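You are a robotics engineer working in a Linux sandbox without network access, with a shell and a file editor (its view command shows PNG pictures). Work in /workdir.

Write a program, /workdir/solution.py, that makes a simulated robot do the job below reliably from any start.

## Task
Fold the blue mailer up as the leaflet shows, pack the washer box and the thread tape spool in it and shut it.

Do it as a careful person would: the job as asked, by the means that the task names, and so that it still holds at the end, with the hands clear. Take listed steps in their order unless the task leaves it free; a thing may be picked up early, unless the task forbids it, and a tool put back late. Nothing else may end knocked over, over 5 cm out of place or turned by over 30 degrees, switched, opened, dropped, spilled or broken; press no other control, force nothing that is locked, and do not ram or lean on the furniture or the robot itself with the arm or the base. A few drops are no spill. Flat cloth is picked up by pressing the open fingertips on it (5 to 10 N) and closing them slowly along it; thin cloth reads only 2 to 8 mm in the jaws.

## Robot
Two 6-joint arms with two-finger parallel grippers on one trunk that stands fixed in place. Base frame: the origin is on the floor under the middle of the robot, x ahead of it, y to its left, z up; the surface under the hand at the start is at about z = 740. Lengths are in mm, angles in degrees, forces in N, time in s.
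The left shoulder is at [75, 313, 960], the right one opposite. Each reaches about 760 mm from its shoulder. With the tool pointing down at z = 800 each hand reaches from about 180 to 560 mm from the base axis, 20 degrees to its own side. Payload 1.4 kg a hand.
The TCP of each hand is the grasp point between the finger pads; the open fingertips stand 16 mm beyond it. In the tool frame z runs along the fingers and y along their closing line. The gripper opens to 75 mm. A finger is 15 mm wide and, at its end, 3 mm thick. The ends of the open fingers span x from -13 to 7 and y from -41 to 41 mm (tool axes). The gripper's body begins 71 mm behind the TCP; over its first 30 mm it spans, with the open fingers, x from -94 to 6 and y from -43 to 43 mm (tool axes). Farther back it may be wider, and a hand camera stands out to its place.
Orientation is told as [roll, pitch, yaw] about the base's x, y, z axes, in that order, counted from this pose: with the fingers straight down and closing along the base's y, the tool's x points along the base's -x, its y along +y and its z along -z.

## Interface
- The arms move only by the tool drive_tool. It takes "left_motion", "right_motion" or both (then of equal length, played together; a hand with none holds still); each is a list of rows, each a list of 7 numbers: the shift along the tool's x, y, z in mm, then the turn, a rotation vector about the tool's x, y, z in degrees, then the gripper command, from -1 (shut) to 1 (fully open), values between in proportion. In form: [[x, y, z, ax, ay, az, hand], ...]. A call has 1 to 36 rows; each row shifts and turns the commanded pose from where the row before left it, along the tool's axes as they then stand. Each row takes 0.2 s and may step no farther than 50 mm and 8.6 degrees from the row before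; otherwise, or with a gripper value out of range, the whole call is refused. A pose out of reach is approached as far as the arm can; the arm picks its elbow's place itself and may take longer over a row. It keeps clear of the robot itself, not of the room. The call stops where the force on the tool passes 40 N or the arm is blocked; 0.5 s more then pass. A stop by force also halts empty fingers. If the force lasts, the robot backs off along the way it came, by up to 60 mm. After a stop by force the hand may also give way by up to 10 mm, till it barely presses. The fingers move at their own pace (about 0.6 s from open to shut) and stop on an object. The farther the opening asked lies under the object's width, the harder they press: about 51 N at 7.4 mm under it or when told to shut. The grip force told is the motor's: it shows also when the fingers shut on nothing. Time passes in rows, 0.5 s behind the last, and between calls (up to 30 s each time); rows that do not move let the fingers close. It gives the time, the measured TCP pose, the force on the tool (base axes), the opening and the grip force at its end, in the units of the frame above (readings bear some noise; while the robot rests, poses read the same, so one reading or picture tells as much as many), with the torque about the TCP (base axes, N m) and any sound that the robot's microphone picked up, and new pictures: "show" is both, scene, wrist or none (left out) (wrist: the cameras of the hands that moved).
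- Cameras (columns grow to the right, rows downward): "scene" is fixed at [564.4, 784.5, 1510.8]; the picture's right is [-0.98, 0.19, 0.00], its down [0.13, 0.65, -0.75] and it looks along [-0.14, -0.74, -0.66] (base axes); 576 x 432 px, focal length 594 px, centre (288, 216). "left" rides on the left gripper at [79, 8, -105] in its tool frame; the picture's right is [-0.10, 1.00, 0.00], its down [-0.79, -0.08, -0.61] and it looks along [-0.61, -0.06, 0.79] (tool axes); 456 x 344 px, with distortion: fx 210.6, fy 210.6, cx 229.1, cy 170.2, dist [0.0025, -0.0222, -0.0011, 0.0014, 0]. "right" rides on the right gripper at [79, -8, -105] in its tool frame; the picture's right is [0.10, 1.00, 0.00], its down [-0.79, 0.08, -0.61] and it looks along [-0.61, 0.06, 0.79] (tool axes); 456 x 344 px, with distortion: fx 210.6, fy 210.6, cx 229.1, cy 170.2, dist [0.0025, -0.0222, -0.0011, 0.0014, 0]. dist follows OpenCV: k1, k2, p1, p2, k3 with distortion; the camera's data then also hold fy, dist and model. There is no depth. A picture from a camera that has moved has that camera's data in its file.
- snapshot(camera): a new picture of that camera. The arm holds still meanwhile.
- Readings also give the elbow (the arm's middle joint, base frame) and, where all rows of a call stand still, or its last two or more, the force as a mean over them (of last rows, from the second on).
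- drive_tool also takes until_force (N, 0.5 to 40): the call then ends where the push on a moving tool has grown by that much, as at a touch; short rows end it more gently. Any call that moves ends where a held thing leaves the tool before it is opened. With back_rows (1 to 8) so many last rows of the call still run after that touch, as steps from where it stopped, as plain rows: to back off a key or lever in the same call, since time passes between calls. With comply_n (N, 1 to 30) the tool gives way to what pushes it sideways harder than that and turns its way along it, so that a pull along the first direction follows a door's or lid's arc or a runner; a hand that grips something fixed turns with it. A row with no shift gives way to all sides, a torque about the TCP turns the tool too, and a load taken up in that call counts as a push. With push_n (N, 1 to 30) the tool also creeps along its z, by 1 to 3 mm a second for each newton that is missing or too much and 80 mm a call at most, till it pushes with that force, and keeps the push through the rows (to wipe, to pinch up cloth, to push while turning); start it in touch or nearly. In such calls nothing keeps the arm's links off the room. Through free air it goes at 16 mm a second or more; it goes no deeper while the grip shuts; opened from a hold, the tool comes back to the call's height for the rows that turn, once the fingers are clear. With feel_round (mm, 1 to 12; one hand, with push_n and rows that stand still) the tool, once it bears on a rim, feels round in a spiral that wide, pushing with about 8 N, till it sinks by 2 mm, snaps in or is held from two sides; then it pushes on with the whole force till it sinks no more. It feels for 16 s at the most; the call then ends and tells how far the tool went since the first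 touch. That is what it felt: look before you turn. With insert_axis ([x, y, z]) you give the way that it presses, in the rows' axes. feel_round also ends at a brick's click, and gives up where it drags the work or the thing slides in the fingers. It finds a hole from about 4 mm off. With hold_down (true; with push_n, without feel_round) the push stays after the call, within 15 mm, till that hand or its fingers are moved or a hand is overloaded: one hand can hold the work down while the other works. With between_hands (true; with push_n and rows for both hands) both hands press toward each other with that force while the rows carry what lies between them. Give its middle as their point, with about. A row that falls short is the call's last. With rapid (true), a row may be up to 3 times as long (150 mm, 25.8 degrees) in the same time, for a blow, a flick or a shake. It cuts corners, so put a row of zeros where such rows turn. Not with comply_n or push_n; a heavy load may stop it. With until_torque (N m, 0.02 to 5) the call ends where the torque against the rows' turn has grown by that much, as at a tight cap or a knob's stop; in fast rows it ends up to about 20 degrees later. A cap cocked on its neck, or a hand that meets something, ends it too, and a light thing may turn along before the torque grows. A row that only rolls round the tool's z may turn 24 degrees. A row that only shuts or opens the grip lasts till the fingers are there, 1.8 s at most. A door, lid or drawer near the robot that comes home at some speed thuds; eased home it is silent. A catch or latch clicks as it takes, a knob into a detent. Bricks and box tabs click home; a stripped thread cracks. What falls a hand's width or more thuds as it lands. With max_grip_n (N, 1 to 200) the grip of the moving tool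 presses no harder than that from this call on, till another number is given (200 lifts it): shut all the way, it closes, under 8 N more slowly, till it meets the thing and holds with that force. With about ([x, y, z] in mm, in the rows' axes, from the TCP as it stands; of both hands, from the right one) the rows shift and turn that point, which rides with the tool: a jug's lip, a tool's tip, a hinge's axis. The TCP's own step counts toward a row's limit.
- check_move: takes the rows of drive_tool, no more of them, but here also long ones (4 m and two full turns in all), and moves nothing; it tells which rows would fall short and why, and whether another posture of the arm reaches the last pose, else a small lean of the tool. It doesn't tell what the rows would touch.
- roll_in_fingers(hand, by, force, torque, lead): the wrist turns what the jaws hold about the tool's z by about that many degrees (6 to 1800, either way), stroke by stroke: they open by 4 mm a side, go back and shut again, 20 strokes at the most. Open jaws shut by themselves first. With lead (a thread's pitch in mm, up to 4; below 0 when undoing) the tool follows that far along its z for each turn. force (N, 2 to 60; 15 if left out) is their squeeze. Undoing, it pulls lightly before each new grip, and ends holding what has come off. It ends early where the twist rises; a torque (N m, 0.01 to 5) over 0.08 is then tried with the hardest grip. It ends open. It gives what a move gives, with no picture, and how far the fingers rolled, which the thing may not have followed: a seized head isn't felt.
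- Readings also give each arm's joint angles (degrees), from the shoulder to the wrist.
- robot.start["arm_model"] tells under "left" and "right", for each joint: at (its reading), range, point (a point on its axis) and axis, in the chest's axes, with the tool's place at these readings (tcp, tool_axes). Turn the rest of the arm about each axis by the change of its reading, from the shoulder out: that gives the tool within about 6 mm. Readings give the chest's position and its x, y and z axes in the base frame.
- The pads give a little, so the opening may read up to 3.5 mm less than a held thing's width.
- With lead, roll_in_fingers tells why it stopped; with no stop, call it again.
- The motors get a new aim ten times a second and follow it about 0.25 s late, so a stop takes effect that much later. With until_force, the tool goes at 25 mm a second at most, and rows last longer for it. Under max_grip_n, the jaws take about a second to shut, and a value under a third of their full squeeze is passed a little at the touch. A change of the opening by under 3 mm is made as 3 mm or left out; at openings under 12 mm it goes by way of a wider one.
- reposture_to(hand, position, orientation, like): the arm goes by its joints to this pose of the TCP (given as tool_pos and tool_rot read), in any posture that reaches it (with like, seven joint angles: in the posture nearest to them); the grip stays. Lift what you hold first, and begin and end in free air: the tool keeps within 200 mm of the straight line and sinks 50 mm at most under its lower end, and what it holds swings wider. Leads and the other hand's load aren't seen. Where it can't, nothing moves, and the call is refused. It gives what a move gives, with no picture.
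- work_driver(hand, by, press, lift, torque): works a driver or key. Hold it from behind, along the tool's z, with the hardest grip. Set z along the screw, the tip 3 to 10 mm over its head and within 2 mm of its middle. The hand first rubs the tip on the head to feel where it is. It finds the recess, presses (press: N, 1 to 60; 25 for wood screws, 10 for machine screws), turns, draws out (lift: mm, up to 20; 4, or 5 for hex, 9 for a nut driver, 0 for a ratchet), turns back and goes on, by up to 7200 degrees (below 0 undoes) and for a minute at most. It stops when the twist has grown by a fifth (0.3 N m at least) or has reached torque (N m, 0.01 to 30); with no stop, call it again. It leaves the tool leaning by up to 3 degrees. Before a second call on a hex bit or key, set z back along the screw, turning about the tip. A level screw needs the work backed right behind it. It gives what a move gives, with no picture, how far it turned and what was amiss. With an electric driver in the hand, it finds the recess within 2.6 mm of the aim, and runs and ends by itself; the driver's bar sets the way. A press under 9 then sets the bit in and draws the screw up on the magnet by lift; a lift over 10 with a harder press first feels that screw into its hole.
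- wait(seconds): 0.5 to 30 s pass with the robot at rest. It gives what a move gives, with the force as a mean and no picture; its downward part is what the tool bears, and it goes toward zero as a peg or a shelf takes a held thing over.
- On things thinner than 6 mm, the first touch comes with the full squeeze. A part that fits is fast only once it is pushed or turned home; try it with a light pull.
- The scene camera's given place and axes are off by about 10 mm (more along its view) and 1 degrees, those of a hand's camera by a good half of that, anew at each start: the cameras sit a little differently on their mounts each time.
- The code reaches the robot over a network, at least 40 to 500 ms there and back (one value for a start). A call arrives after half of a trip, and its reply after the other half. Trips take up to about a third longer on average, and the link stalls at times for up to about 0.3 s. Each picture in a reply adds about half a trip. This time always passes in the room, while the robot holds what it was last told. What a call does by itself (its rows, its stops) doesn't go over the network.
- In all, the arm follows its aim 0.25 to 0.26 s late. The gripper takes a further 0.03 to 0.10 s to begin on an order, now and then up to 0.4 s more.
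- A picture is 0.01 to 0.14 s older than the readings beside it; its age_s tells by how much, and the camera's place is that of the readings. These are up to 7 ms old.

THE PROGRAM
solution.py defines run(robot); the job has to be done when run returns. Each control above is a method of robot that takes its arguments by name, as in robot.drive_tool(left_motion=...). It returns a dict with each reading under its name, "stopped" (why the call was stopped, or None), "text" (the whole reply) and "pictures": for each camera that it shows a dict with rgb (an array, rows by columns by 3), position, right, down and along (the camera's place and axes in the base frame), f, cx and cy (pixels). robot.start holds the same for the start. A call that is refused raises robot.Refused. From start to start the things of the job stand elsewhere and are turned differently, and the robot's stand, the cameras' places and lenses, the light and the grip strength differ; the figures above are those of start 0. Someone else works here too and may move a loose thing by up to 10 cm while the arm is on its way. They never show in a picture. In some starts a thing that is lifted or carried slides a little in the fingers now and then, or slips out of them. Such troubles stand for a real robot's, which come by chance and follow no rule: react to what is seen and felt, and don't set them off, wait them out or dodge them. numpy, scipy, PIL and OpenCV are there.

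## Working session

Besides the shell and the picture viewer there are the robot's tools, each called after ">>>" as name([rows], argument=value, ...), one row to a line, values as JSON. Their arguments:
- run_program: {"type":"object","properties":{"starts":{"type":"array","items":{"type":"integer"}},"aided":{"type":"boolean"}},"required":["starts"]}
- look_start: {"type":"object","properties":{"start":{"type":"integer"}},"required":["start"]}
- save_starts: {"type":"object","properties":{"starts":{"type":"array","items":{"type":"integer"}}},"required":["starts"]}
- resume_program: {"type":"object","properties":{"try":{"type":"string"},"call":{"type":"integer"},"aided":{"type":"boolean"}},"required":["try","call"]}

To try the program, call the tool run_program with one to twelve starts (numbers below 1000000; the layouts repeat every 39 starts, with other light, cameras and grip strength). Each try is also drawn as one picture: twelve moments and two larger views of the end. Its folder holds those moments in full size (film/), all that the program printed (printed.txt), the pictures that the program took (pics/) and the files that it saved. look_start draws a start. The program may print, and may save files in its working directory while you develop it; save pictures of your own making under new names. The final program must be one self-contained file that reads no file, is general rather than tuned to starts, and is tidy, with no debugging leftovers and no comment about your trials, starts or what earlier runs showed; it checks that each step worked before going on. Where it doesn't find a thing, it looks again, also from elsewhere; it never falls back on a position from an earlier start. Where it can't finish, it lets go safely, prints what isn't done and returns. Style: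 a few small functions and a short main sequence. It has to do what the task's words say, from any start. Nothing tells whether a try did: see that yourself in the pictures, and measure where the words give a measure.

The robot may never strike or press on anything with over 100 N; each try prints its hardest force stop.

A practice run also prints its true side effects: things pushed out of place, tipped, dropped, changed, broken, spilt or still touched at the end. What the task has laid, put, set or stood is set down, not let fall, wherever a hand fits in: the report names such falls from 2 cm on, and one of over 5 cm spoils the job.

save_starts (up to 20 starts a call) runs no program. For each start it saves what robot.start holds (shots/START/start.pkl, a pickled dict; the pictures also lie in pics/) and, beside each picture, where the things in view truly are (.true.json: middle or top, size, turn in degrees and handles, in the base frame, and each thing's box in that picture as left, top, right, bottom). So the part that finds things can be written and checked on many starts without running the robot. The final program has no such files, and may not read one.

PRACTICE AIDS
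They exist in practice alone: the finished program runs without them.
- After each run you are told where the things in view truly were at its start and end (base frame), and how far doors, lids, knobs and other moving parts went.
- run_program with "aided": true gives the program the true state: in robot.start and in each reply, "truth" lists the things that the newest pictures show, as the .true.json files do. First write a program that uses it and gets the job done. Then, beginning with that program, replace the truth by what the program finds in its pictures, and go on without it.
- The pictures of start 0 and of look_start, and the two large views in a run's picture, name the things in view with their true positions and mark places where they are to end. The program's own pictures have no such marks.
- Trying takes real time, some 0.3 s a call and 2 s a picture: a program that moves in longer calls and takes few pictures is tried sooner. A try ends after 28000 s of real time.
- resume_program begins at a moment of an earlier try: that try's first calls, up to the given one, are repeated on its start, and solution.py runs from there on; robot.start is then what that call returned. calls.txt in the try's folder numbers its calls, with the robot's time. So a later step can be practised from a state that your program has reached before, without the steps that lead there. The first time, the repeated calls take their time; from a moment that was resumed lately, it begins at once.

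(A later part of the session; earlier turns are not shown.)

```bash
cd /workdir/src; sed -n 1,460p steps.py
```

```text
# ---------------------------------------------------------------- looking round

STANDS = [frame(p=shift) @ flat(0, 0, -90) for shift in ((0, 0, 0), (60, 120, 60), (90, -60, 60))]
SURVEY = (([340, 350, 230], [0, -.2, 1], [1, -.2, 0]), ([140, 380, 230], [.25, -.2, 1], [1, -.2, 0]),
          ([260, 450, 220], [0, -.35, 1], [0, -1, 0]))
WORK_VIEWS = (([130, -40, 110], [.15, -.5, .85], [0, -1, 0]), ([135, 0, 150], [0, -.2, 1], [1, 0, 0]),
              ([190, 20, 120], [.55, .1, .83], [-1, 0, 0]), ([130, 0, 120], [.5, 0, .85], [1, 0, 0]),
              ([190, -50, 150], [.62, -.2, .75], [0, -1, 0]))


def survey(cell):
    """Finds the blank, the table and the goods, and chooses where to work."""
    views = []
    for stand in STANDS:
        views += cell.tour(stand, SURVEY)
        for arm in cell.arms.values():
            own = [view for view in views if view.arm is arm]
            tints = np.array([view.tint(2, 0) for view in own])
            arm.mount, arm.cast = find_mount(own), np.median([arm.cast, *tints[tints > .17]])
        if (blank := find_blank(views)) is not None:
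            break
    check(blank is not None, "the blank isn't to be seen")
    cell.box = blank
    cell.see_blank(views)
    cell.goods = {good: find_good(views, good, cell.table, cell.box @ panel_frames({})) for good in GOODS}
    cell.bench, cell.edge_pose = choose_bench(cell.table), choose_edge_pose(cell.table)
    cell.turning = choose_turning_place(cell.table, cell.box, cell.edge_pose)


def choose_bench(table):
    """The pose for folding: between the arms, well on the table, and with room for the right forearm."""
    def amiss(bench):
        rooms = table.depth(bench[:3, 3]), *table.room_at(apply(bench, [[70, 0, 0], [260, 130, 0]]))
        return abs(bench[1, 3]) + np.maximum(np.subtract([80, 60, 50], rooms), 0) @ [9, 9, 3]
    return min((flat(400, y, -90 + y / 10) for y in range(-160, 61, 4)), key=amiss)


def at_edge(table, x, yaw):
    """The blank's pose with its front wall over the table's edge, this far along the edge."""
    overhang = 22 + 28 * abs(table.inward[1])       # an edge that runs along the trunk leaves the hand less room
    out = table.depth(turn(UP, yaw) @ FRONT_RIM) + overhang
    return flat(*(x * np.cross(UP, table.inward) - out * table.inward)[:2], yaw)


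def crowding(table, points):
    """About how many of these points lie on or beside something that stands on the table."""
    return np.sum(np.clip(1 - table.room_at(points) / 20, 0, 1) * (table.depth(points) > 35))


def choose_edge_pose(table):
    """The pose at the edge that leaves the arms the most leeway for swinging the floor up."""
    def score(box):
        rim = apply(box, RIM_START)
        aims = [(-1, each) for each in swing_aims(box)] + [(1, hold_back_wall(box, height)) for height in (5, 60)]
        ease = min(15, *(joint_leeway(side, each.pose) for side, each in aims))
        gap = min(70, rim[RIM_START[:, 1] < 54, 0].min() - 110, *(trunk_gap(each.pose) for _, each in aims))
        return ease + gap / 3 - abs(place(box)[2] - square) / 10 - crowding(table, rim) / 3
    square = np.degrees(np.arctan2(-table.inward[0], table.inward[1]))
    return max((at_edge(table, x, square + d) for x in range(-100, 440, 20) for d in range(-28, 29, 4)), key=score)


# ---------------------------------------------------------------- sliding the blank

MIDDLE = frame(p=[0, 50, 0])
PRESS_POINTS = ((0, -60), (0, 20), (0, 100), (0, 210), (150, 0), (60, 165), (60, -50),
                (-150, 0), (-60, 165), (-60, -50))


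def route(box, goal, turning):
    """The blank's poses after each stroke on its way to the goal. A wide turn is made at the turning place."""
    here, end, lays = place(box @ MIDDLE), place(goal @ MIDDLE), []
    while not lays or norm(way) > 1:
        way = end - here
        way[2] = (way[2] + 180) % 360 - 180
        if abs(way[2]) > 30:
            way[:2] = turning[:2] - here[:2]
            way[2] *= norm(way[:2]) < 90
        here = here + way / max(1, norm(way[:2]) / 80, abs(way[2]) / 22)
        lays.append(flat(*here) @ inv(MIDDLE))
    return lays


def choose_turning_place(table, box, goal):
    """Where to turn the blank, so that it sweeps nothing away and doesn't hang far over the edge."""
    def cost(turning):
        lays = route(box, goal, turning)
        rims = np.vstack([apply(lay, RIM_START) for lay in lays])
        return len(lays) + crowding(table, rims) / 3 + np.sum(table.depth(rims) < -50) / 15
    middle, along = apply(goal, MIDDLE[:3, 3]), np.cross(UP, table.inward)
    places = [middle + x * along + y * table.inward for x in range(-200, 41, 40) for y in range(0, 101, 20)]
    return min(places, key=cost)


def press(side, point, height, force=(0, 0, 0), pace=25):
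    """Closed fingertips over a point of the table, leaning back as far as the reach asks."""
    reach = (point - shoulder(side)) * [1, 1, 0]
    wrist = UP - unit(reach) * np.interp(norm(reach), [380, 650], [0, .8]) + [0, -.25 * side, 0]
    return aim(np.eye(4), point + height * UP, wrist, [-.3, -side, 0], force=force, pace=pace)


def choose_press_points(table, box, target):
    """For each hand where a stroke starts and ends, allowing for slip: far apart, on the table and within reach."""
    def ease(side, ends):
        poses = [press(side, end, 5).pose for end in ends]
        return min(*(leeway(side, pose) for pose in poses), *(table.room_at(ends) - 25),
                   *(440 - table.depth(apply(pose, np.vstack(HAND))).max() for pose in poses))

    def score(pair):
        (right, _, right_ease), (left, _, left_ease) = pair
        gap = clearance(press(1, right[0], 5).pose, apply(press(-1, left[0], 5).pose, np.vstack(HAND)))
        gap = min(gap - 60, (left - right)[:, 1].min() - 70)
        return 30 * min(right_ease, left_ease, gap / 3, 10) + norm(left[0] - right[0])
    ends = [np.array([apply(pose, [*point, 0]) for pose in (box, target)]) for point in PRESS_POINTS]
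    ends = [np.array([start, end + (end - start) * (.15 + 9 / max(norm(end - start), 6))]) for start, end in ends]
    options = [[(each, side, ease(side, each)) for each in ends] for side in NAME]
    return {side: each for each, side, _ in max(product(*options), key=score)}


def stroke(cell, target):
    """Presses on the blank with both hands and slides it toward the target."""
    points, ways = choose_press_points(cell.table, cell.box, target), {}
    for side, (start, end) in points.items():
        pull = 3.5 * (end - start) / max(norm(end - start), 10) - 9 * UP
        ways[side] = [press(side, start, 70, pace=45), press(side, start, 8), press(side, start, 4, -9 * UP, 10),
                      press(side, start, 4, pull), press(side, end, 4, pull, 12), press(side, end, 5, pace=10),
                      press(side, end, 30, pace=15), press(side, end - [0, 70 * side, 0], 130, pace=40).opened(75)]
    cell.move(ways)
    cell.box = target
    cell.see_blank([cell.view(side) for side in NAME])


def lies_at_edge(cell):
    off = place(inv(cell.edge_pose) @ cell.box)
    out = cell.table.inward @ (apply(cell.box, FRONT_RIM) - apply(cell.edge_pose, FRONT_RIM))
    return abs(off[0]) < 20 and abs(off[2]) < 5 and abs(out) < 7


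def slide_to_edge(cell):
    for _ in range(20):
        along = cell.edge_pose[:3, 3] @ np.cross(UP, cell.table.inward)
        cell.edge_pose = at_edge(cell.table, along, place(cell.edge_pose)[2])
        if lies_at_edge(cell):
            return
        stroke(cell, route(cell.box, cell.edge_pose, cell.turning)[0])
    raise Trouble("the blank doesn't slide to the table's edge")


def measure_arms(cell):
    """Learns the arms' errors in the postures of the work."""
    cell.see_blank(cell.tour(cell.bench, WORK_VIEWS))


# ---------------------------------------------------------------- front and back wall

FRONT_RIM, SLOPE, SWING = np.array([-50, -112, 0]), 67, 104      # where the finger hooks, how steeply, how far


def walled(box, side, wall, angle):
    """A wall's frame: x along its crease toward this side, y into the box and z up the wall."""
    R = [[1, 0, 0], [0, -wall * sin(angle), wall * cos(angle)], [0, cos(angle), sin(angle)]]
    return sided(box, side) @ frame(R, [0, wall * HALF_DEPTH, 1.5])


def tipped(box, angle):
    """The mailer's frame with the floor swung up about the back crease."""
    return box @ panel_frames({"floor": angle})[0]


def hold_back_wall(box, height, force=0):
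    back = np.interp(place(box)[2], [-115, -98], [.58, .44])
    return aim(box, [55, 84, height], [.56, back, .6], [1, 0, 0], force=[0, 0, -force])


def hook(box, angle, force=0):
    """The left hand's lower finger under the front wall, with the floor swung up by this angle."""
    def ray(a):
        return np.array([0, -cos(a), sin(a)])
    slope = np.interp(angle, [10, 45], [SLOPE, 60])
    point = apply(tipped(np.eye(4), angle), FRONT_RIM) - 25 * ray(max(angle, slope))
    push = force * (ray(angle + 90) - ray(angle) * (angle < slope))
    return aim(box, point, ray(slope), [-1, 0, 0], 72, UP, push, pace=14)


def under_rim(box, raised=0):
    """The left hand's way down past the front wall's rim and under it, upright at first to keep off the trunk."""
    way = ((-12, 130, 80, 40), (-12, 30, 84, 35), (-10, 0, 83, 15), (-4, -13, 74, 10), (8, -26, SLOPE, 10))
    rim = apply(tipped(np.eye(4), raised), FRONT_RIM)
    return [aim(box, rim + [0, y, z], [0, -cos(slope), sin(slope)], [-1, 0, 0], 72, UP, pace=pace)
            for y, z, slope, pace in way]


def wall_load(F, height, press, torque):
    """The force and the torque of a pinch so high up a wall that presses the crease down and bends the wall inward."""
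    down = F[:3, :3].T @ [0, 0, -press]
    return down, np.cross([0, 0, -height], down) - [torque, 0, 0]


def wall_grip(box, side, angle, gap=0, press=0, torque=0, tilt=38, pace=14):
    """A hand's pinch on the front wall."""
    F = walled(box, side, -1, angle)
    return aim(F, [44, 0, 34], tilted(tilt), [1, 0, 0], gap, None, *wall_load(F, 34, press, torque), pace)


def front_grip(box, angle, gap=0, **loads):
    """The left hand's steeper pinch, which it keeps while the front wall turns a long way."""
    return wall_grip(box, -1, angle, gap, tilt=24, **loads)


def swing_aims(box):
    """The left hand's chief poses while it swings the floor up and lays it down again."""
    return [*under_rim(box)[1:], hook(box, 50), hook(box, SWING), front_grip(tipped(box, 57), 5), front_grip(box, 72)]


def pinches_card(cell, side):
    return 1 < cell.arms[side].opening < 7


def swing_floor(cell):
    """Creases the back wall: the right hand holds it down, and the left one swings the floor up over it.
    On its way back the left hand pinches the front wall."""
    raised = max(cell.angles["back"], 0)
    if raised < 8:
        slide_to_edge(cell)
    box, lifted = cell.box, hold_back_wall(cell.box, 15)
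    cell.go(1, hold_back_wall(box, 12).shifted(110 * UP, 40), hold_back_wall(box, 30), hold_back_wall(box, 9),
            hold_back_wall(box, 5, 11))
    cell.go(-1, *under_rim(box, raised),
            *(hook(box, angle, .7 + angle / 130) for angle in np.linspace(raised + 10, SWING, 9)))
    cell.wait(3)
    cell.go(-1, hook(box, 85), hook(box, 65), *(front_grip(tipped(box, 57), 3, gap) for gap in (66, 20, 0, 0)))
    cell.angles["floor"] = 57
    cell.rest({1: [hold_back_wall(box, 9), lifted, lifted.backed(60)]})


def catch_front(cell):
    """Pinches the front wall where it has been left standing."""
    floor = cell.angles["floor"]
    around = front_grip(tipped(cell.box, floor), max(cell.angles["front"], 57 - floor), 72)
    cell.go(-1, around.backed(60).shifted(50 * UP, 40), around.backed(45), around, around.opened(0), around.opened(0))


def bend_front(cell):
    """Lays the floor down by the pinched front wall, takes it to the bench and bends that wall well over."""
    box, turned = cell.box, yawed(cell.bench, 24)
    way, lower = untwist(inv(box) @ turned), [angle for angle in (45, 33, 20) if angle < cell.angles["floor"]]
    cell.go(-1, *(front_grip(tipped(box, angle), 72 - 1.2 * angle, press=1) for angle in lower),
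            front_grip(box, 74, press=2, torque=110),
            *(front_grip(box @ twist(way * share), 85, press=2, torque=130) for share in np.linspace(0, 1, 5)),
            *(front_grip(turned, angle, press=1 + angle / 50, torque=2.1 * angle) for angle in (100, 115, 128, 140)))
    check(pinches_card(cell, -1), "the front wall has slipped from the fingers")
    cell.wait(11)
    cell.box, cell.angles["floor"] = yawed(cell.bench, -10), 0
    cell.go(-1, front_grip(turned, 115, press=1, torque=100), front_grip(turned, 88, press=1),
            front_grip(cell.box, 88, press=1), front_grip(cell.box, 85))
    let_go(cell, -1)


def crease_front(cell):
    """Raises the front wall, and the back wall by half. After a mishap either the floor or the lid may lie flat."""
    if cell.tries:
        cell.look(*({"floor": floor, "back": back, "front": front} for floor, back, front in
                    ((0, 0, 0), (25, 25, 0), (50, 50, 0), (0, 45, 25), (0, 45, 60))))
    if cell.angles["floor"] < 40 and cell.angles["front"] < 20:
        swing_floor(cell)
    else:
        catch_front(cell)
    check(pinches_card(cell, -1), "the front wall wasn't caught")
    bend_front(cell)
    cell.look({"front": 81, "back": 45})
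    check(cell.angles["front"] > 72, "the front wall doesn't stay up")


def let_go(cell, side, distance=70, gap=30):
    """Opens a hand and draws it back."""
    cell.hold(None)
    here = cell.arms[side].aim
    slack = Aim(here.pose, gap)
    cell.rest({side: [here.opened(here.gap), slack, slack.backed(distance), slack.backed(distance).shifted(40 * UP)]})


def crease_back(cell):
    """Bends the back wall well over by its right ear."""
    def grip(angle, gap=0, torque=0, out=0, pace=14):
        F = walled(box, 1, 1, angle)
        load = wall_load(F, 33, torque / 108 + (torque > 0), torque)
        return aim(F, [104 + out, 0, 33 + out / 4], tilted(30), [-1, 0, 0], gap, None, *load, pace)
    box, rest = cell.box, cell.angles["back"]
    first = max(rest, 47) + 10
    cell.go(1, grip(80, 45, out=90, pace=40), grip(first, 45, out=45, pace=30), grip(first, 45, pace=20),
            grip(first), grip(first))
    check(pinches_card(cell, 1), "the back wall wasn't caught")
    cell.go(1, *(grip(angle, torque=4 * (angle - max(rest, angle / 2))) for angle in np.linspace(first + 15, 140, 5)))
    cell.wait(11)
    cell.rest({1: [grip(110, torque=100), grip(84), grip(84, 30), grip(84, 30, out=45, pace=30),
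                   grip(84, 30, out=90, pace=40)]})
    cell.look({"back": 78})
    check(cell.angles["back"] > 68, "the back wall doesn't stay up")


def take_front_wall(cell, side):
    """One hand takes the box by its front wall and holds it at the bench."""
    if cell.holder == side:
        return
    if cell.holder:
        let_go(cell, cell.holder)
        cell.look()
    around = wall_grip(cell.box, side, cell.angles["front"], 36, pace=20)
    cell.go(side, around.backed(70).shifted(50 * UP, 40), around.backed(45), around, around.opened(0),
            wall_grip(cell.box, side, 88, press=1), wall_grip(cell.bench, side, 88, press=2))
    check(pinches_card(cell, side), "the front wall wasn't caught")
    cell.box, cell.angles["front"] = cell.bench, 88
    cell.hold(side)
    cell.look()


def back_to_bench(cell):
    """Slides the box back if it has wandered from the bench."""
    off = place(inv(cell.bench) @ cell.box)
    if norm(off[:2]) > 25 or abs(off[2]) > 8:
        take_front_wall(cell, -1)
        let_go(cell, -1)
        cell.look()


# ---------------------------------------------------------------- ears and sides

def fold_ear(cell, side, wall):
    """Pokes an ear far inward, so that it springs back to square. At first its wall comes along."""
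    def poke(angle, force=0, clear=0):
        F = walled(cell.box, side, wall, np.interp(angle, [70, 110], [90, rest]))
        normal = np.array([-sin(angle), cos(angle), 0])
        height = np.interp(angle, [40, 70, 130], [25, 17, 8]) if wall > 0 else 17
        lean = np.interp(angle, [0, 60, 150], [-.05, .05, .45])
        return aim(F, [85 + 36 * cos(angle), 36 * sin(angle), height] - (5 + clear) * normal,
                   tilted(np.interp(height, [17, 25], [35, 41])) + [0, lean, 0], [-1, 0, 0],
                   force=force * (normal - .35 * UP * (angle > 95)), pace=14)
    take_front_wall(cell, -side)
    ear, rest = named(side, WALL[wall] + " ear"), cell.angles[WALL[wall]]
    before, after = poke(0, clear=12 + .7 * (90 - rest)), poke(85, clear=8)
    cell.go(side, before.backed(70, 40), before.backed(35), before,
            *(poke(angle, 1.5 + angle / 165) for angle in np.linspace(20, 150 if wall > 0 else 144, 7)))
    cell.wait(6)
    cell.rest({side: [poke(125, 1), poke(105), after, after.backed(70)]})
    cell.look({ear: 88})
    check(cell.angles[ear] > 65, "an ear doesn't stay in")


ROLL = ((45, 50, 40), (70, 48, 40), (100, 45, 39), (115, 42, 38), (130, 38, 37), (145, 33, 36), (160, 30, 32))


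def on_inner_wall(raised, bent, out):
    """A point on the inner wall's outside, with the outer wall raised and the inner one bent over by these angles."""
    legs = ((HEIGHT, raised), (7, raised + bent / 2), (out, raised + bent), (2, raised + bent - 90))
    return np.array([HALF_WIDTH, 0, 1.5]) + sum(length * tilted(90 - angle) for length, angle in legs)


def astride(F, point, tilt, gap, force=(0, 0, 0), pace=12):
    """A hand astride a side of the box, with its inner finger at this point."""
    wrist = tilted(tilt) * cos(32) + [0, -sin(32), 0]
    return aim(F, point, wrist, [0, -1, 0], gap, tilted(90 + tilt), force, pace=pace)


def raise_side(cell, side):
    """The holding hand rolls the box a little, the other gets under the lifted side and raises it."""
    def rolled(share):
        roll = hinge([-side * HALF_WIDTH, 0, 0], [0, -side, 0], 15 * share)
        return wall_grip(frame(p=8 * share * UP) @ box @ roll, -side, 88)
    box, F, under = cell.box, sided(cell.box, side), on_inner_wall(20, 15, 40)
    cell.go(-side, rolled(.5), rolled(1))
    cell.go(side, astride(F, under + [70, 0, 25], 58, 0, pace=40), astride(F, under + [40, 0, -4], 58, 0, pace=25),
            astride(F, under, 58, 0, pace=20))
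    cell.go(-side, rolled(.5), wall_grip(box, -side, 88, press=3))
    cell.go(side, *(astride(F, on_inner_wall(raised, bent, 42), 55, gap, raised / 80 * tilted(-raised - bent))
                    for raised, bent, gap in ((36, 14, 0), (52, 15, 20), (68, 16, 40), (84, 20, 54))))


def rolling(box, side, bent, prop, out, raised=90, loose=0):
    """One finger props the outer wall so high up, and the other rolls the inner wall over and down."""
    point = on_inner_wall(raised, bent, out)
    span = point - ([HALF_WIDTH, 0, 0] + prop * tilted(90 - raised) + 2 * tilted(180 - raised))
    return astride(sided(box, side), point + loose / 2 * unit(span), np.degrees(np.arctan2(span[2], -span[0])),
                   norm(span) + loose, np.array([-1.2 * (bent < 90), 0, -bent / 50]) * (not loose))


def around_lid(box, side, angle, gap, out=0, pace=20):
    return aim(walled(box, side, 1, angle), [62 + out, 0, 112 + out / 3], tilted(70), UP, gap, pace=pace)


def hold_upright(cell, side):
    """One hand sets the back wall upright, so that its ear is out of the way, and holds the box by the lid."""
    cell.go(side, *(around_lid(cell.box, side, *each) for each in
                    ((88, 70, 95, 40), (80, 70, 80), (80, 70), (84, 8), (92, 8), (92, 0))))
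    check(pinches_card(cell, side), "the lid wasn't caught")
    cell.hold(side)


def seat_tabs(cell, side):
    """Pinches the inner wall to the outer one; then the inner finger alone drags its tabs down into their slots."""
    def inner(x, height, gap, out=0, down=0):
        return astride(F, [x, 0, height], 0, gap, [out, down / 4, -down])
    F = sided(cell.box, side)
    cell.go(side, inner(57, 24, 30, 0, 1), inner(51, 15, 36, 0, 1), inner(49, 4, 38, 0, 3))
    height = cell.arms[side].pose()[2, 3] - TABLE + 10
    cell.go(side, *(inner(87 - gap, height, gap) for gap in (38, 24, 15, 9, 9, 9)))
    cell.work(inner(78, height, 9, 4, 2), inner(78, height, 15, 4, 3), *[inner(78, height, 15, 4.5, 16)] * 3)
    free = inner(55, height, 60)
    cell.work(inner(78, height, 15, 2, 8), inner(72, height, 22, 0, 3), free, free.shifted(75 * UP, 25))


def press_side(cell, side):
    """Presses on top of a side with the fingers' slanting edge, so that its tabs click home."""
    def top(height, force=0, pace=20):
        return aim(sided(cell.box, side), [62, -4, height], tilted(37) + [0, -.12, 0], [-1, 0, 0],
                   force=[0, 0, -force], pace=pace)
    cell.go(side, top(85).backed(45), top(80), top(62, 2, 10), top(61, 24))
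    cell.wait(1.5)
    cell.rest({side: [top(61, 2), top(85), top(85).backed(45)]})


def side_angles(side, *angles):
    return {named(side, part): angle for part, angle in zip(("outer", "top", "inner"), angles)}


def stands(cell, side):
    return cell.angles[named(side, "outer")] > 80


def begin_roll(cell, side):
    """Brings the outer wall upright and the inner wall half over, from flat or from where they have sprung to."""
    if cell.angles[named(side, "outer")] < 25:
        cell.clicked = False
        raise_side(cell, side)
        cell.go(side, *(rolling(cell.box, side, *each) for each in ROLL[:3]))
    else:
        above = [rolling(cell.box, side, 85, 45, 39, raised, 14 * (raised < 55)) for raised in (54, 60, 75, 90)]
        cell.go(side, above[0].backed(60, 40), *above, rolling(cell.box, side, *ROLL[2]))


def fold_side(cell, side):
    """Raises the outer wall, and locks the inner wall over the ears."""
    sprung, locked = side_angles(side, 52, 48, 63), side_angles(side, 90, 90, 90)
    take_front_wall(cell, -side)
    begin_roll(cell, side)
    cell.angles.update(sprung)
    if not stands(cell, -side):
        let_go(cell, -side)
        hold_upright(cell, -side)
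    cell.go(side, *(rolling(cell.box, side, *each) for each in ROLL[3:]))
    cell.wait(4)
    seat_tabs(cell, side)
    press_side(cell, side)
    let_go(cell, -side, 95, 50)
    cell.angles["front"] = cell.angles["back"] = 88 if cell.clicked or stands(cell, -side) else 82
    cell.look(*[locked] if cell.clicked else [sprung, side_angles(side, 0, 0, 0), side_angles(side, 90, 80, 100)])
    check(stands(cell, side), "the side has sprung open")
    check(cell.clicked or cell.tries > 1, "the tabs haven't clicked home")
```

```bash
cd /workdir/src; sed -n 460,900p steps.py
```

```text
# ---------------------------------------------------------------- the goods

TILTS, LIFT = (32, 42), 30
FOLDED = {crease: 90 for crease in PANELS if crease.split()[-1] not in ("floor", "lid", "flap", "wing")}


def rim_points(box, angles):
    frames = (box @ panel_frames(angles))[RIM_PANEL]
    return np.einsum("nij,nj->ni", frames[:, :3, :3], RIM_START) + frames[:, :3, 3]


def other_goods(cell, good):
    """The points of each other good that is known to lie on the table."""
    return [apply(pose, other.solid) for other, pose in cell.goods.items() if other is not good and pose is not None]


def grasp(pose, tilt, slope=0, gap=75, force=0, pace=20):
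    """The left hand round a good, leaning toward the x of its pose."""
    return aim(pose @ hinge([0, 0, 9], [1, 0, 0], slope), [-tilt / 14, 0, 2 + 6 * sin(tilt)], tilted(tilt),
               [1, 0, 0], gap, force=[0, 0, -force], pace=pace)


def beside_lid(box):
    """The left hand on its way round the lid's wing."""
    return grasp(box @ frame(turn(UP, -90), [-215, 80, 135]), TILTS[0], pace=40)


def choose_grasp(cell, good, pose, mailer, tilts):
    """How easily the good can be taken at this pose beside the mailer's points, and by which pose, tilt and slope."""
    def ease(option):
        taking = grasp(*option)
        over, poses = taking.backed(100).pose, [taking.pose, taking.shifted(LIFT * UP).pose]
        poses += [frame(p=share * (gate - over[:3, 3])) @ over for share in (0, .3, .6)]
        reach, room = min(leeway(-1, each) for each in poses[:3]), min(clearance(each, points) for each in poses)
        return min(reach, 3 * reach, room / 2 - 4, 14) - abs(option[2]) / 3
    gate = beside_lid(cell.bench).pose[:3, 3]
    points = np.vstack([mailer[mailer[:, 2] > TABLE + 10], *other_goods(cell, good), np.zeros(3)])
    poses = [yawed(pose, heading) for heading in range(0, 360, 20 if good.round else 180)]
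    best = max(product(poses, tilts, (0,) if good.round else (0, -10, 10)), key=ease)
    return ease(best), best


def seek(cell, good, views):
    """Finds the good in these views or, failing that, from elsewhere. Notes the other good too if it shows."""
    for stand in (*STANDS, None):
        found = {each: find_good(views, each, cell.table, cell.box @ panel_frames(cell.angles)) for each in GOODS}
        cell.goods.update({each: pose for each, pose in found.items() if pose is not None})
        if found[good] is not None:
            return
        check(stand is not None, f"the {good.name} isn't to be seen")
        cell.go(-1, cell.arms[-1].aim.shifted(max(TABLE + 200 - cell.arms[-1].pose()[2, 3], 0) * UP))
        views = cell.tour(frame(p=50 * UP) @ stand, SURVEY)
        cell.rest({1: []})


def toward_left_arm(point):
    return unit((shoulder(-1) - point) * [1, 1, 0])


def within_reach(cell, good, mailer, tilts):
    """The good's pose if it can be taken there, or else the best one on its way to the left arm."""
    def ease(way):
        return min(choose_grasp(cell, good, frame(p=way * near) @ pose, mailer, tilts)[0], 6) - way / 20
    pose = cell.goods[good]
    near = toward_left_arm(pose[:3, 3])
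    if ease(0) > 1:
        return pose
    ways = [way for way in range(30, 181, 30) if cell.table.room_at(pose[:3, 3] + way * near) > 40]
    return frame(p=max([0, *ways], key=ease) * near) @ pose


def draw_near(cell, good, pose):
    """Slides the good to this pose, with a fingertip on top of it."""
    def tip(point, height, force=0, pace=15):
        return aim(np.eye(4), point + (good.height + height) * UP, UP + 1.1 * near, np.cross(near, UP),
                   force=force * (near / 2 - UP), pace=pace)
    start, end = cell.goods[good][:3, 3], pose[:3, 3]
    near, cell.goods[good] = toward_left_arm(start), pose
    cell.go(-1, tip(start + 30 * near, 60, pace=35), tip(start, 12), tip(start, -3, 3), tip(end, -3, 3),
            tip(end - 5 * near, 0), tip(end, 50))


def reach_over(cell, good, tilts):
    """Brings the open left hand over the good, and again while a look shows it to lie elsewhere. Gives the grasp."""
    arm, mailer = cell.arms[-1], rim_points(cell.box, cell.angles)
    for looks in range(6):
        pose = within_reach(cell, good, mailer, tilts)
        if looks and norm(pose - cell.goods[good]) > 1:
            draw_near(cell, good, pose)
        _, hold = choose_grasp(cell, good, pose, mailer, tilts)
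        over = grasp(*hold).backed(100, 40)
        if looks and arm.opening > 70 and norm(over.pose[:3, 3] - arm.pose()[:3, 3]) < 60:
            break
        cell.go(-1, over.shifted(60 * UP, 40), over)
        seek(cell, good, [cell.view(-1)])
    return hold


def pick(cell, good, tilts):
    """Takes the good with the left hand, after a last look from close by, and lifts it a little. Gives the tilt."""
    pose, tilt, slope = reach_over(cell, good, tilts)
    cell.go(-1, *(grasp(pose, tilt, slope).backed(distance) for distance in (100, 45)))
    if (seen := find_good([cell.view(-1)], good, cell.table, cell.box @ panel_frames(cell.angles))) is not None:
        *shift, yaw = place(inv(pose) @ seen)
        check(norm(shift) < 30 and (good.round or abs(sin(yaw)) < .3), f"the {good.name} has moved")
        pose = frame(pose[:3, :3], seen[:3, 3])
    around, closed = grasp(pose, tilt, slope, force=1, pace=5), grasp(pose, tilt, slope, gap=0)
    cell.go(-1, around.backed(38, 10), around.backed(14, 10), around)
    cell.go(-1, grasp(pose, tilt, slope, gap=0, force=1), closed, closed, closed,
            grasp(pose, tilt, gap=0).shifted(LIFT * UP, 15), max_grip_n=25)
    check(holds(cell, good), f"the {good.name} wasn't caught")
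    return tilt


def holds(cell, good):
    return -6 < cell.arms[-1].opening - good.width < 4


def carry(cell, good, tilt, *poses):
    cell.go(-1, *(grasp(pose, tilt, gap=0, pace=25) for pose in poses))
    check(holds(cell, good), f"the {good.name} has slipped out")


def put(cell, good, tilt, pose):
    """Sets the good down at this pose and lets go."""
    cell.go(-1, grasp(frame(p=12 * UP) @ pose, tilt, gap=0, pace=12), grasp(pose, tilt, gap=0, force=1.5, pace=4))
    check(holds(cell, good), f"the {good.name} has slipped out")
    free = grasp(pose, tilt, gap=good.width + 7)
    cell.go(-1, free, free, free.backed(20, 10), free.backed(45), free.backed(45).shifted(60 * UP), max_grip_n=200)


def swept_points(cell):
    """The points that the blank passes on its way to the edge and on to the bench, those where the hands work,
    and those that will lie behind the lid."""
    lays = [cell.box, *route(cell.box, cell.edge_pose, cell.turning)]
    carried = [flat(*each) for each in np.linspace(place(cell.edge_pose), place(yawed(cell.bench, 24)), 6)]
    carried += [yawed(cell.bench, yaw) for yaw in (12, 0, -10)]
    hands = apply(cell.bench, list(product(range(-280, 281, 40), range(-100, 121, 44), [0])))
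    rims = [rim_points(each, {}) for each in lays] + [rim_points(each, {"back": 45}) for each in carried]
    return np.vstack([hands, *rims, apply(cell.bench, [[-80, y, 0] for y in range(120, 401, 20)])])


def clear_way(cell, good):
    """Moves the good aside if it lies in the blank's way or couldn't be packed from where it is."""
    def suits(pose, margin):
        return (norm((swept - pose[:3, 3])[:, :2], axis=1).min() > 45 + 2 * margin
                and choose_grasp(cell, good, pose, folded, TILTS)[0] > margin)
    swept, folded = swept_points(cell), rim_points(cell.bench, FOLDED)
    if cell.goods[good] is None:
        seek(cell, good, [])
    if suits(cell.goods[good], 3):
        return
    spots = GRID[::5, ::5][(cell.table.room[::5, ::5] > 55) & (norm(GRID[::5, ::5] - shoulder(-1), axis=2) < 720)]
    poses = [flat(*spot[:2], np.degrees(np.arctan2(*toward_left_arm(spot)[1::-1])))
             for spot in sorted(spots, key=lambda spot: norm(spot - cell.goods[good][:3, 3]))
             if all(norm(spot - other.mean(0)) > 95 for other in other_goods(cell, good))]
    pose = next((pose for margin in (8, 3, 0) for pose in poses if suits(pose, margin)), None)
    check(pose is not None, f"there is no room for the {good.name}")
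    tilt = pick(cell, good, [tilt for tilt in (18, *TILTS) if leeway(-1, grasp(pose, tilt).pose) > 0] or TILTS)
    carry(cell, good, tilt, frame(p=LIFT * UP) @ pose)
    put(cell, good, tilt, pose)
    cell.goods[good] = pose


def carry_in(cell, good):
    """Carries the good round the lid's wing and over the left side, and sets it on the floor's free half."""
    def at(*point):
        return cell.box @ frame(turn(UP, -90), point)
    back_to_bench(cell)
    cell.go(-1, beside_lid(cell.box))
    tilt = pick(cell, good, TILTS)
    start = apply(inv(cell.box), cell.goods[good][:3, 3])
    carry(cell, good, tilt, at(-205, np.clip(start[1], 0, 110), LIFT), at(-205, -5, LIFT))
    cell.look()
    x, y = 31 * cell.free_half, tilt - 29
    carry(cell, good, tilt, at(-150, -5, 72), at(x, -5, 72), at(x, y, 62))
    put(cell, good, tilt, at(x, y, 3))
    cell.rest({-1: [cell.arms[-1].aim.shifted(-130 * cell.box[:3, 0] - 20 * cell.box[:3, 1])]})


def pack(cell, good):
    """Puts the good in the box, unless it has slipped into it already."""
    spot = find_inside(cell.look(), good, cell.box) if cell.tries else None
    if spot is None:
        carry_in(cell, good)
        spot = find_inside(cell.look(), good, cell.box)
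    check(spot is not None, f"the {good.name} isn't in the box")
    cell.goods[good], cell.free_half = None, -1 if spot[0] > 0 else 1


# ---------------------------------------------------------------- the lid

LID_CREASE = np.array([0, HALF_DEPTH, HEIGHT + THICK / 2])


def lidded(box, side, lean):
    """The lid's frame, like a wall's, at this lean from the vertical."""
    return walled(box @ frame(p=HEIGHT * UP), side, 1, 90 + lean)


def flapped(box, side, lean, bend):
    return lidded(box, side, lean) @ frame(turn([-1, 0, 0], bend), LID_DEPTH * UP)


def lean_of_lid(cell):
    return cell.angles["back"] + cell.angles["lid"] - 90


def take_lid(cell, side):
    """One hand holds the box by the lid, from the side, across the wing that is still flat."""
    def grip(lean, gap=0, press=0):
        return aim(lidded(cell.box, side, lean), [59, 0, 28], tilted(65), -UP, gap, force=[0, 0, -press])
    if cell.holder != side:
        around = grip(lean_of_lid(cell), 56)
        cell.go(side, around.backed(125, 40), around, around.opened(0), grip(0, press=3), grip(0, press=3))
        check(pinches_card(cell, side), "the lid wasn't caught")
        cell.angles["lid"] = 90 - cell.angles["back"]
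        cell.hold(side)
        cell.look()


def take_flap(cell, side):
    """One hand holds the box by the folded flap."""
    F = flapped(cell.box, side, lean_of_lid(cell), cell.angles["flap"])
    around = aim(F, [44, 0, 22], tilted(45), [1, 0, 0], 40)
    pressed = Aim(around.pose, 0, np.r_[-5 * UP, 0, 0, 0], around.pace)
    cell.go(side, around.backed(70, 40), around, around.opened(0), pressed, pressed)
    check(pinches_card(cell, side), "the flap wasn't caught")
    cell.hold(side)
    cell.look()


def fold_wing(cell, side):
    """One finger sweeps the wing inward; the other gets behind the lid, and both squeeze the wing on."""
    def sweep(angle, gap=0, force=0, clear=0, out=31):
        normal = np.array([-sin(angle), cos(angle), 0])
        point = [77 + out * cos(angle), out * sin(angle), np.interp(angle, [90, 150], [48, 38])]
        point = point - (clear + np.interp(angle, [0, 80, 100], [5.5, 4.5, 1.5])) * normal
        wrist = tilted(65) + [0, np.interp(angle, [0, 60, 95, 135], [.14, .25, .25, .05]), 0]
        return aim(lidded(cell.box, side, lean_of_lid(cell)), point, wrist, -UP, gap, [0, -1, 0],
                   force * np.clip(1 - rest / (angle + 1), 0, 1) * normal * [1, angle < 100, 0], pace=14)
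    wing = named(side, "wing")
    rest = cell.angles[wing]
    before, after = sweep(0, clear=14, out=35), sweep(85, 42, clear=6, out=26)
    cell.work(before.backed(50, 40), before, sweep(20, 0, .9, out=35), sweep(40, 0, 1.7, out=35))
    cell.work(sweep(60, 0, 2.4, out=33), sweep(78, 46, 3.1))
    cell.work(sweep(95, 46, 3.5), sweep(115, 39, 3.2), sweep(135, 28, 2.1))
    cell.work(sweep(150, 19), sweep(160, 14))
    cell.wait(6)
    cell.work(sweep(150, 17, out=26), sweep(130, 26, 1, out=26), sweep(110, 36, out=26), after, after.backed(45))
    cell.rest({side: []})
    cell.look({wing: 92})
    check(cell.angles[wing] > 86, "a wing doesn't stay in")


def fold_first_wing(cell):
    back_to_bench(cell)
    take_lid(cell, -1)
    fold_wing(cell, 1)


def poke_flap(cell, angle, force=0, clear=0, pace=10):
    """The right hand's closed fingertips behind the flap, which is bent by this angle."""
    normal, out = np.array([0, cos(angle), -sin(angle)]), np.interp(angle, [50, 100], [44, 37])
    point = [25, out * sin(angle), LID_DEPTH + out * cos(angle)] - (5 + clear) * normal
    wrist = tilted(np.interp(angle, [0, 90], [36, 24])) + [0, .12, 0]
    return aim(lidded(cell.box, 1, lean_of_lid(cell)), point, wrist, [1, 0, 0],
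               force=force * np.array([0, cos(angle - 18), -sin(angle - 18)]), pace=pace)


def push_flap_over(cell):
    """Pushes the flap on in small steps, the harder the more the fingertips lag."""
    reached, force = 10, 3
    for _ in range(14):
        goal = min(reached + 15, 104)
        cell.work(poke_flap(cell, goal, force))
        _, ahead, up = apply(inv(lidded(cell.box, 1, lean_of_lid(cell))), cell.arms[1].pose()[:3, 3])
        reached = np.degrees(np.arctan2(ahead, up - LID_DEPTH)) + 7
        force = np.clip(force + (goal - reached) / 8, 3, 10)
        if reached > 100:
            return


def fold_flap(cell):
    """Pokes the flap over, only so far that it still springs against the front wall when shut."""
    take_lid(cell, -1)
    before = poke_flap(cell, 0, clear=16, pace=20)
    cell.work(before.backed(55, 40), before, poke_flap(cell, 10, 1.5))
    push_flap_over(cell)
    cell.wait(4)
    after = poke_flap(cell, 55, clear=8)
    cell.work(poke_flap(cell, 80, 2), after, after.backed(50))
    cell.rest({1: []})
    cell.look({"flap": 62})
    check(cell.angles["flap"] > 45, "the flap doesn't stay bent")


def fold_second_wing(cell):
    if cell.holder:
        let_go(cell, -1, 125, 36)
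        cell.look()
    take_flap(cell, 1)
    fold_wing(cell, -1)
    let_go(cell, 1, gap=36)
    cell.look()


def straddle(box, lean, bend, force, loose=0):
    """The right hand astride the crease between lid and flap, with a finger on each."""
    front = apply(flapped(np.eye(4), 1, lean, bend), [0, -1.5, 33])
    gap = apply(lidded(np.eye(4), 1, lean), [0, -1.5, (front[2] - 60) / cos(lean)])[1] - front[1]
    return aim(box, front, tilted(np.interp(lean, [0, 26], [32, 12])), [1, 0, 0], gap + loose, [0, 1, 0],
               [0, -force / 10, -force], pace=12)


def wedged(cell):
    """The lid's lean and the flap's bend, as the places of the fingertips on them tell."""
    arm = cell.arms[1]
    tips = apply(inv(cell.box) @ arm.pose(), [[3, s * arm.opening / 2, 0] for s in (1, -1)]) - LID_CREASE
    front, rear = sorted(tips, key=lambda tip: tip[1])
    lean = np.degrees(np.arctan2(-rear[1], rear[2])) + 1
    _, back, up = turn([1, 0, 0], -lean) @ front
    return lean, np.degrees(np.arctan2(-back, up - LID_DEPTH)) + 5


def tighten_wedge(cell, least):
    """Squeezes the flap toward the lid till it will pass behind the front wall, but not till it loses its spring."""
    for _ in range(4):
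        (lean, bend), here = wedged(cell), cell.arms[1].aim
        check(cell.angles["flap"] > 97 and abs(lean - lean_of_lid(cell)) < 9, "the flap has slipped from the fingers")
        if bend > least:
            return
        cell.go(1, Aim(here.pose, here.gap - max(3, (least + 5 - bend) / 2.5), here.load, 4))
        cell.look({"lid": cell.angles["lid"], "flap": 116})
    raise Trouble("the flap doesn't bend far enough")


def tuck_flap(cell):
    """Wedges flap and lid between the fingers, and turns the hand about the lid's crease till the flap is in."""
    def at(lean, *grip):
        return straddle(cell.box @ hinge(LID_CREASE, [1, 0, 0], rest * (1 - lean / 48)), lean, *grip)
    rest = max(lean_of_lid(cell) - 3, 0)
    over = at(0, cell.angles["flap"], 0, 14)
    cell.go(1, over.shifted(cell.box[:3, :3] @ [60, -30, 40], 40), over.backed(20, 25), over, at(6, 85, 2.2, 14),
            at(11, 100, 3.6, 10), at(16, 102, 4), at(26, 116, 4.7))
    cell.look({"lid": 24 + rest / 2, "flap": 110})
    for lean, least in ((46, 116), (72, 113)):
        tighten_wedge(cell, least)
        here, crease = cell.arms[1].aim, apply(cell.box, LID_CREASE)
        cell.go(1, *(Aim(hinge(crease, cell.box[:3, 0], angle) @ here.pose, here.gap, here.load, 12)
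                     for angle in np.linspace(0, lean - lean_of_lid(cell), 4)[1:]))
        cell.look({"lid": lean, "flap": 120})
    check(lean_of_lid(cell) > 64 and cell.angles["flap"] > 95, "the flap hasn't gone in")


def shut(cell):
    """Tucks the flap in, presses the lid home and looks at it from low down."""
    def on_lid(lean, force=0, lift=0):
        point = apply(lidded(np.eye(4), 1, lean), [0, -1.5 - lift, 72])
        return aim(cell.box, point, [.15, .05, 1], [1, 0, 0], 66, [0, -1, 0], [0, 0, -force], [-33 * force, 0, 0], 12)
    if cell.tries:
        cell.look(*({"lid": lean, "flap": 80} for lean in (15, 45, 80)))
    if lean_of_lid(cell) < 64:
        tuck_flap(cell)
    else:
        cell.go(1, on_lid(73, lift=40))
    cell.go(1, on_lid(73, 4))
    cell.go(1, on_lid(82, 5.5), on_lid(90, 7), on_lid(91, 9))
    cell.wait(12)
    cell.rest({1: [on_lid(90, 3), on_lid(90, lift=10), on_lid(90, lift=60)]})
    cell.go(1, aim(cell.box, [200, -40, 40], [.85, -.1, .5], [0, -1, 0], pace=30))
    cell.angles["flap"] = 88
    cell.look({"lid": 90})
    cell.rest({1: []})
    check(lean_of_lid(cell) > 85, "the lid doesn't stay shut")


# ---------------------------------------------------------------- the job

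def get_clear(cell, side):
    """Lets go of what this hand holds, of a good only on the ground, and takes the hand back."""
    arm = cell.arms[side]
    here = arm.aim.opened(arm.aim.gap)
    if here.gap == 0 and arm.opening > 35:
        here = here.shifted((TABLE + 14 - here.pose[2, 3]) * UP, 10)
    slack = here.opened(min(arm.opening + 24, 75))
    if cell.bench is not None and norm(arm.pose() - home(cell.bench, side).pose) > 20:
        cell.go(side, here, slack, slack, slack.backed(60, 20), slack.backed(60).shifted(50 * UP), max_grip_n=200)
        cell.rest({side: []})


def attempt(cell, step, *args):
    """Tries a step up to four times, with a new look after each mishap. Gives what went wrong at last, or None."""
    for cell.tries in range(4):
        try:
            if cell.tries and cell.bench is not None:
                cell.look()
            step(cell, *args)
            return None
        except Exception as trouble:
            mishap = trouble
        cell.hold(None)
        for side in (1, -1) * 2:
            with suppress(Trouble, cell.robot.Refused):
                get_clear(cell, side)
    return mishap


STEPS = [("finding the things", survey),
         *((f"clearing the {good.name} out of the way", clear_way, good) for good in GOODS),
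         ("sliding the blank to the edge", slide_to_edge),
         ("measuring the arms", measure_arms),
         ("raising the front wall", crease_front),
         ("raising the back wall", crease_back),
         *((f"folding in the {named(side, WALL[wall])} ear", fold_ear, side, wall)
           for side, wall in product((1, -1), (-1, 1))),
         *((f"locking the {named(side, 'side')}", fold_side, side) for side in (-1, 1)),
         *((f"packing the {good.name}", pack, good) for good in GOODS),
         ("folding the right wing", fold_first_wing),
         ("folding the flap", fold_flap),
         ("folding the left wing", fold_second_wing),
         ("shutting the lid", shut)]


def run(robot):
    cell = Cell(robot)
    for index, (name, *step) in enumerate(STEPS):
        if mishap := attempt(cell, *step):
            print(f"Gave up {name}: {mishap}. Not done: {', '.join(name for name, *_ in STEPS[index:])}.")
            return
    print("The mailer is folded, packed and shut.")
```

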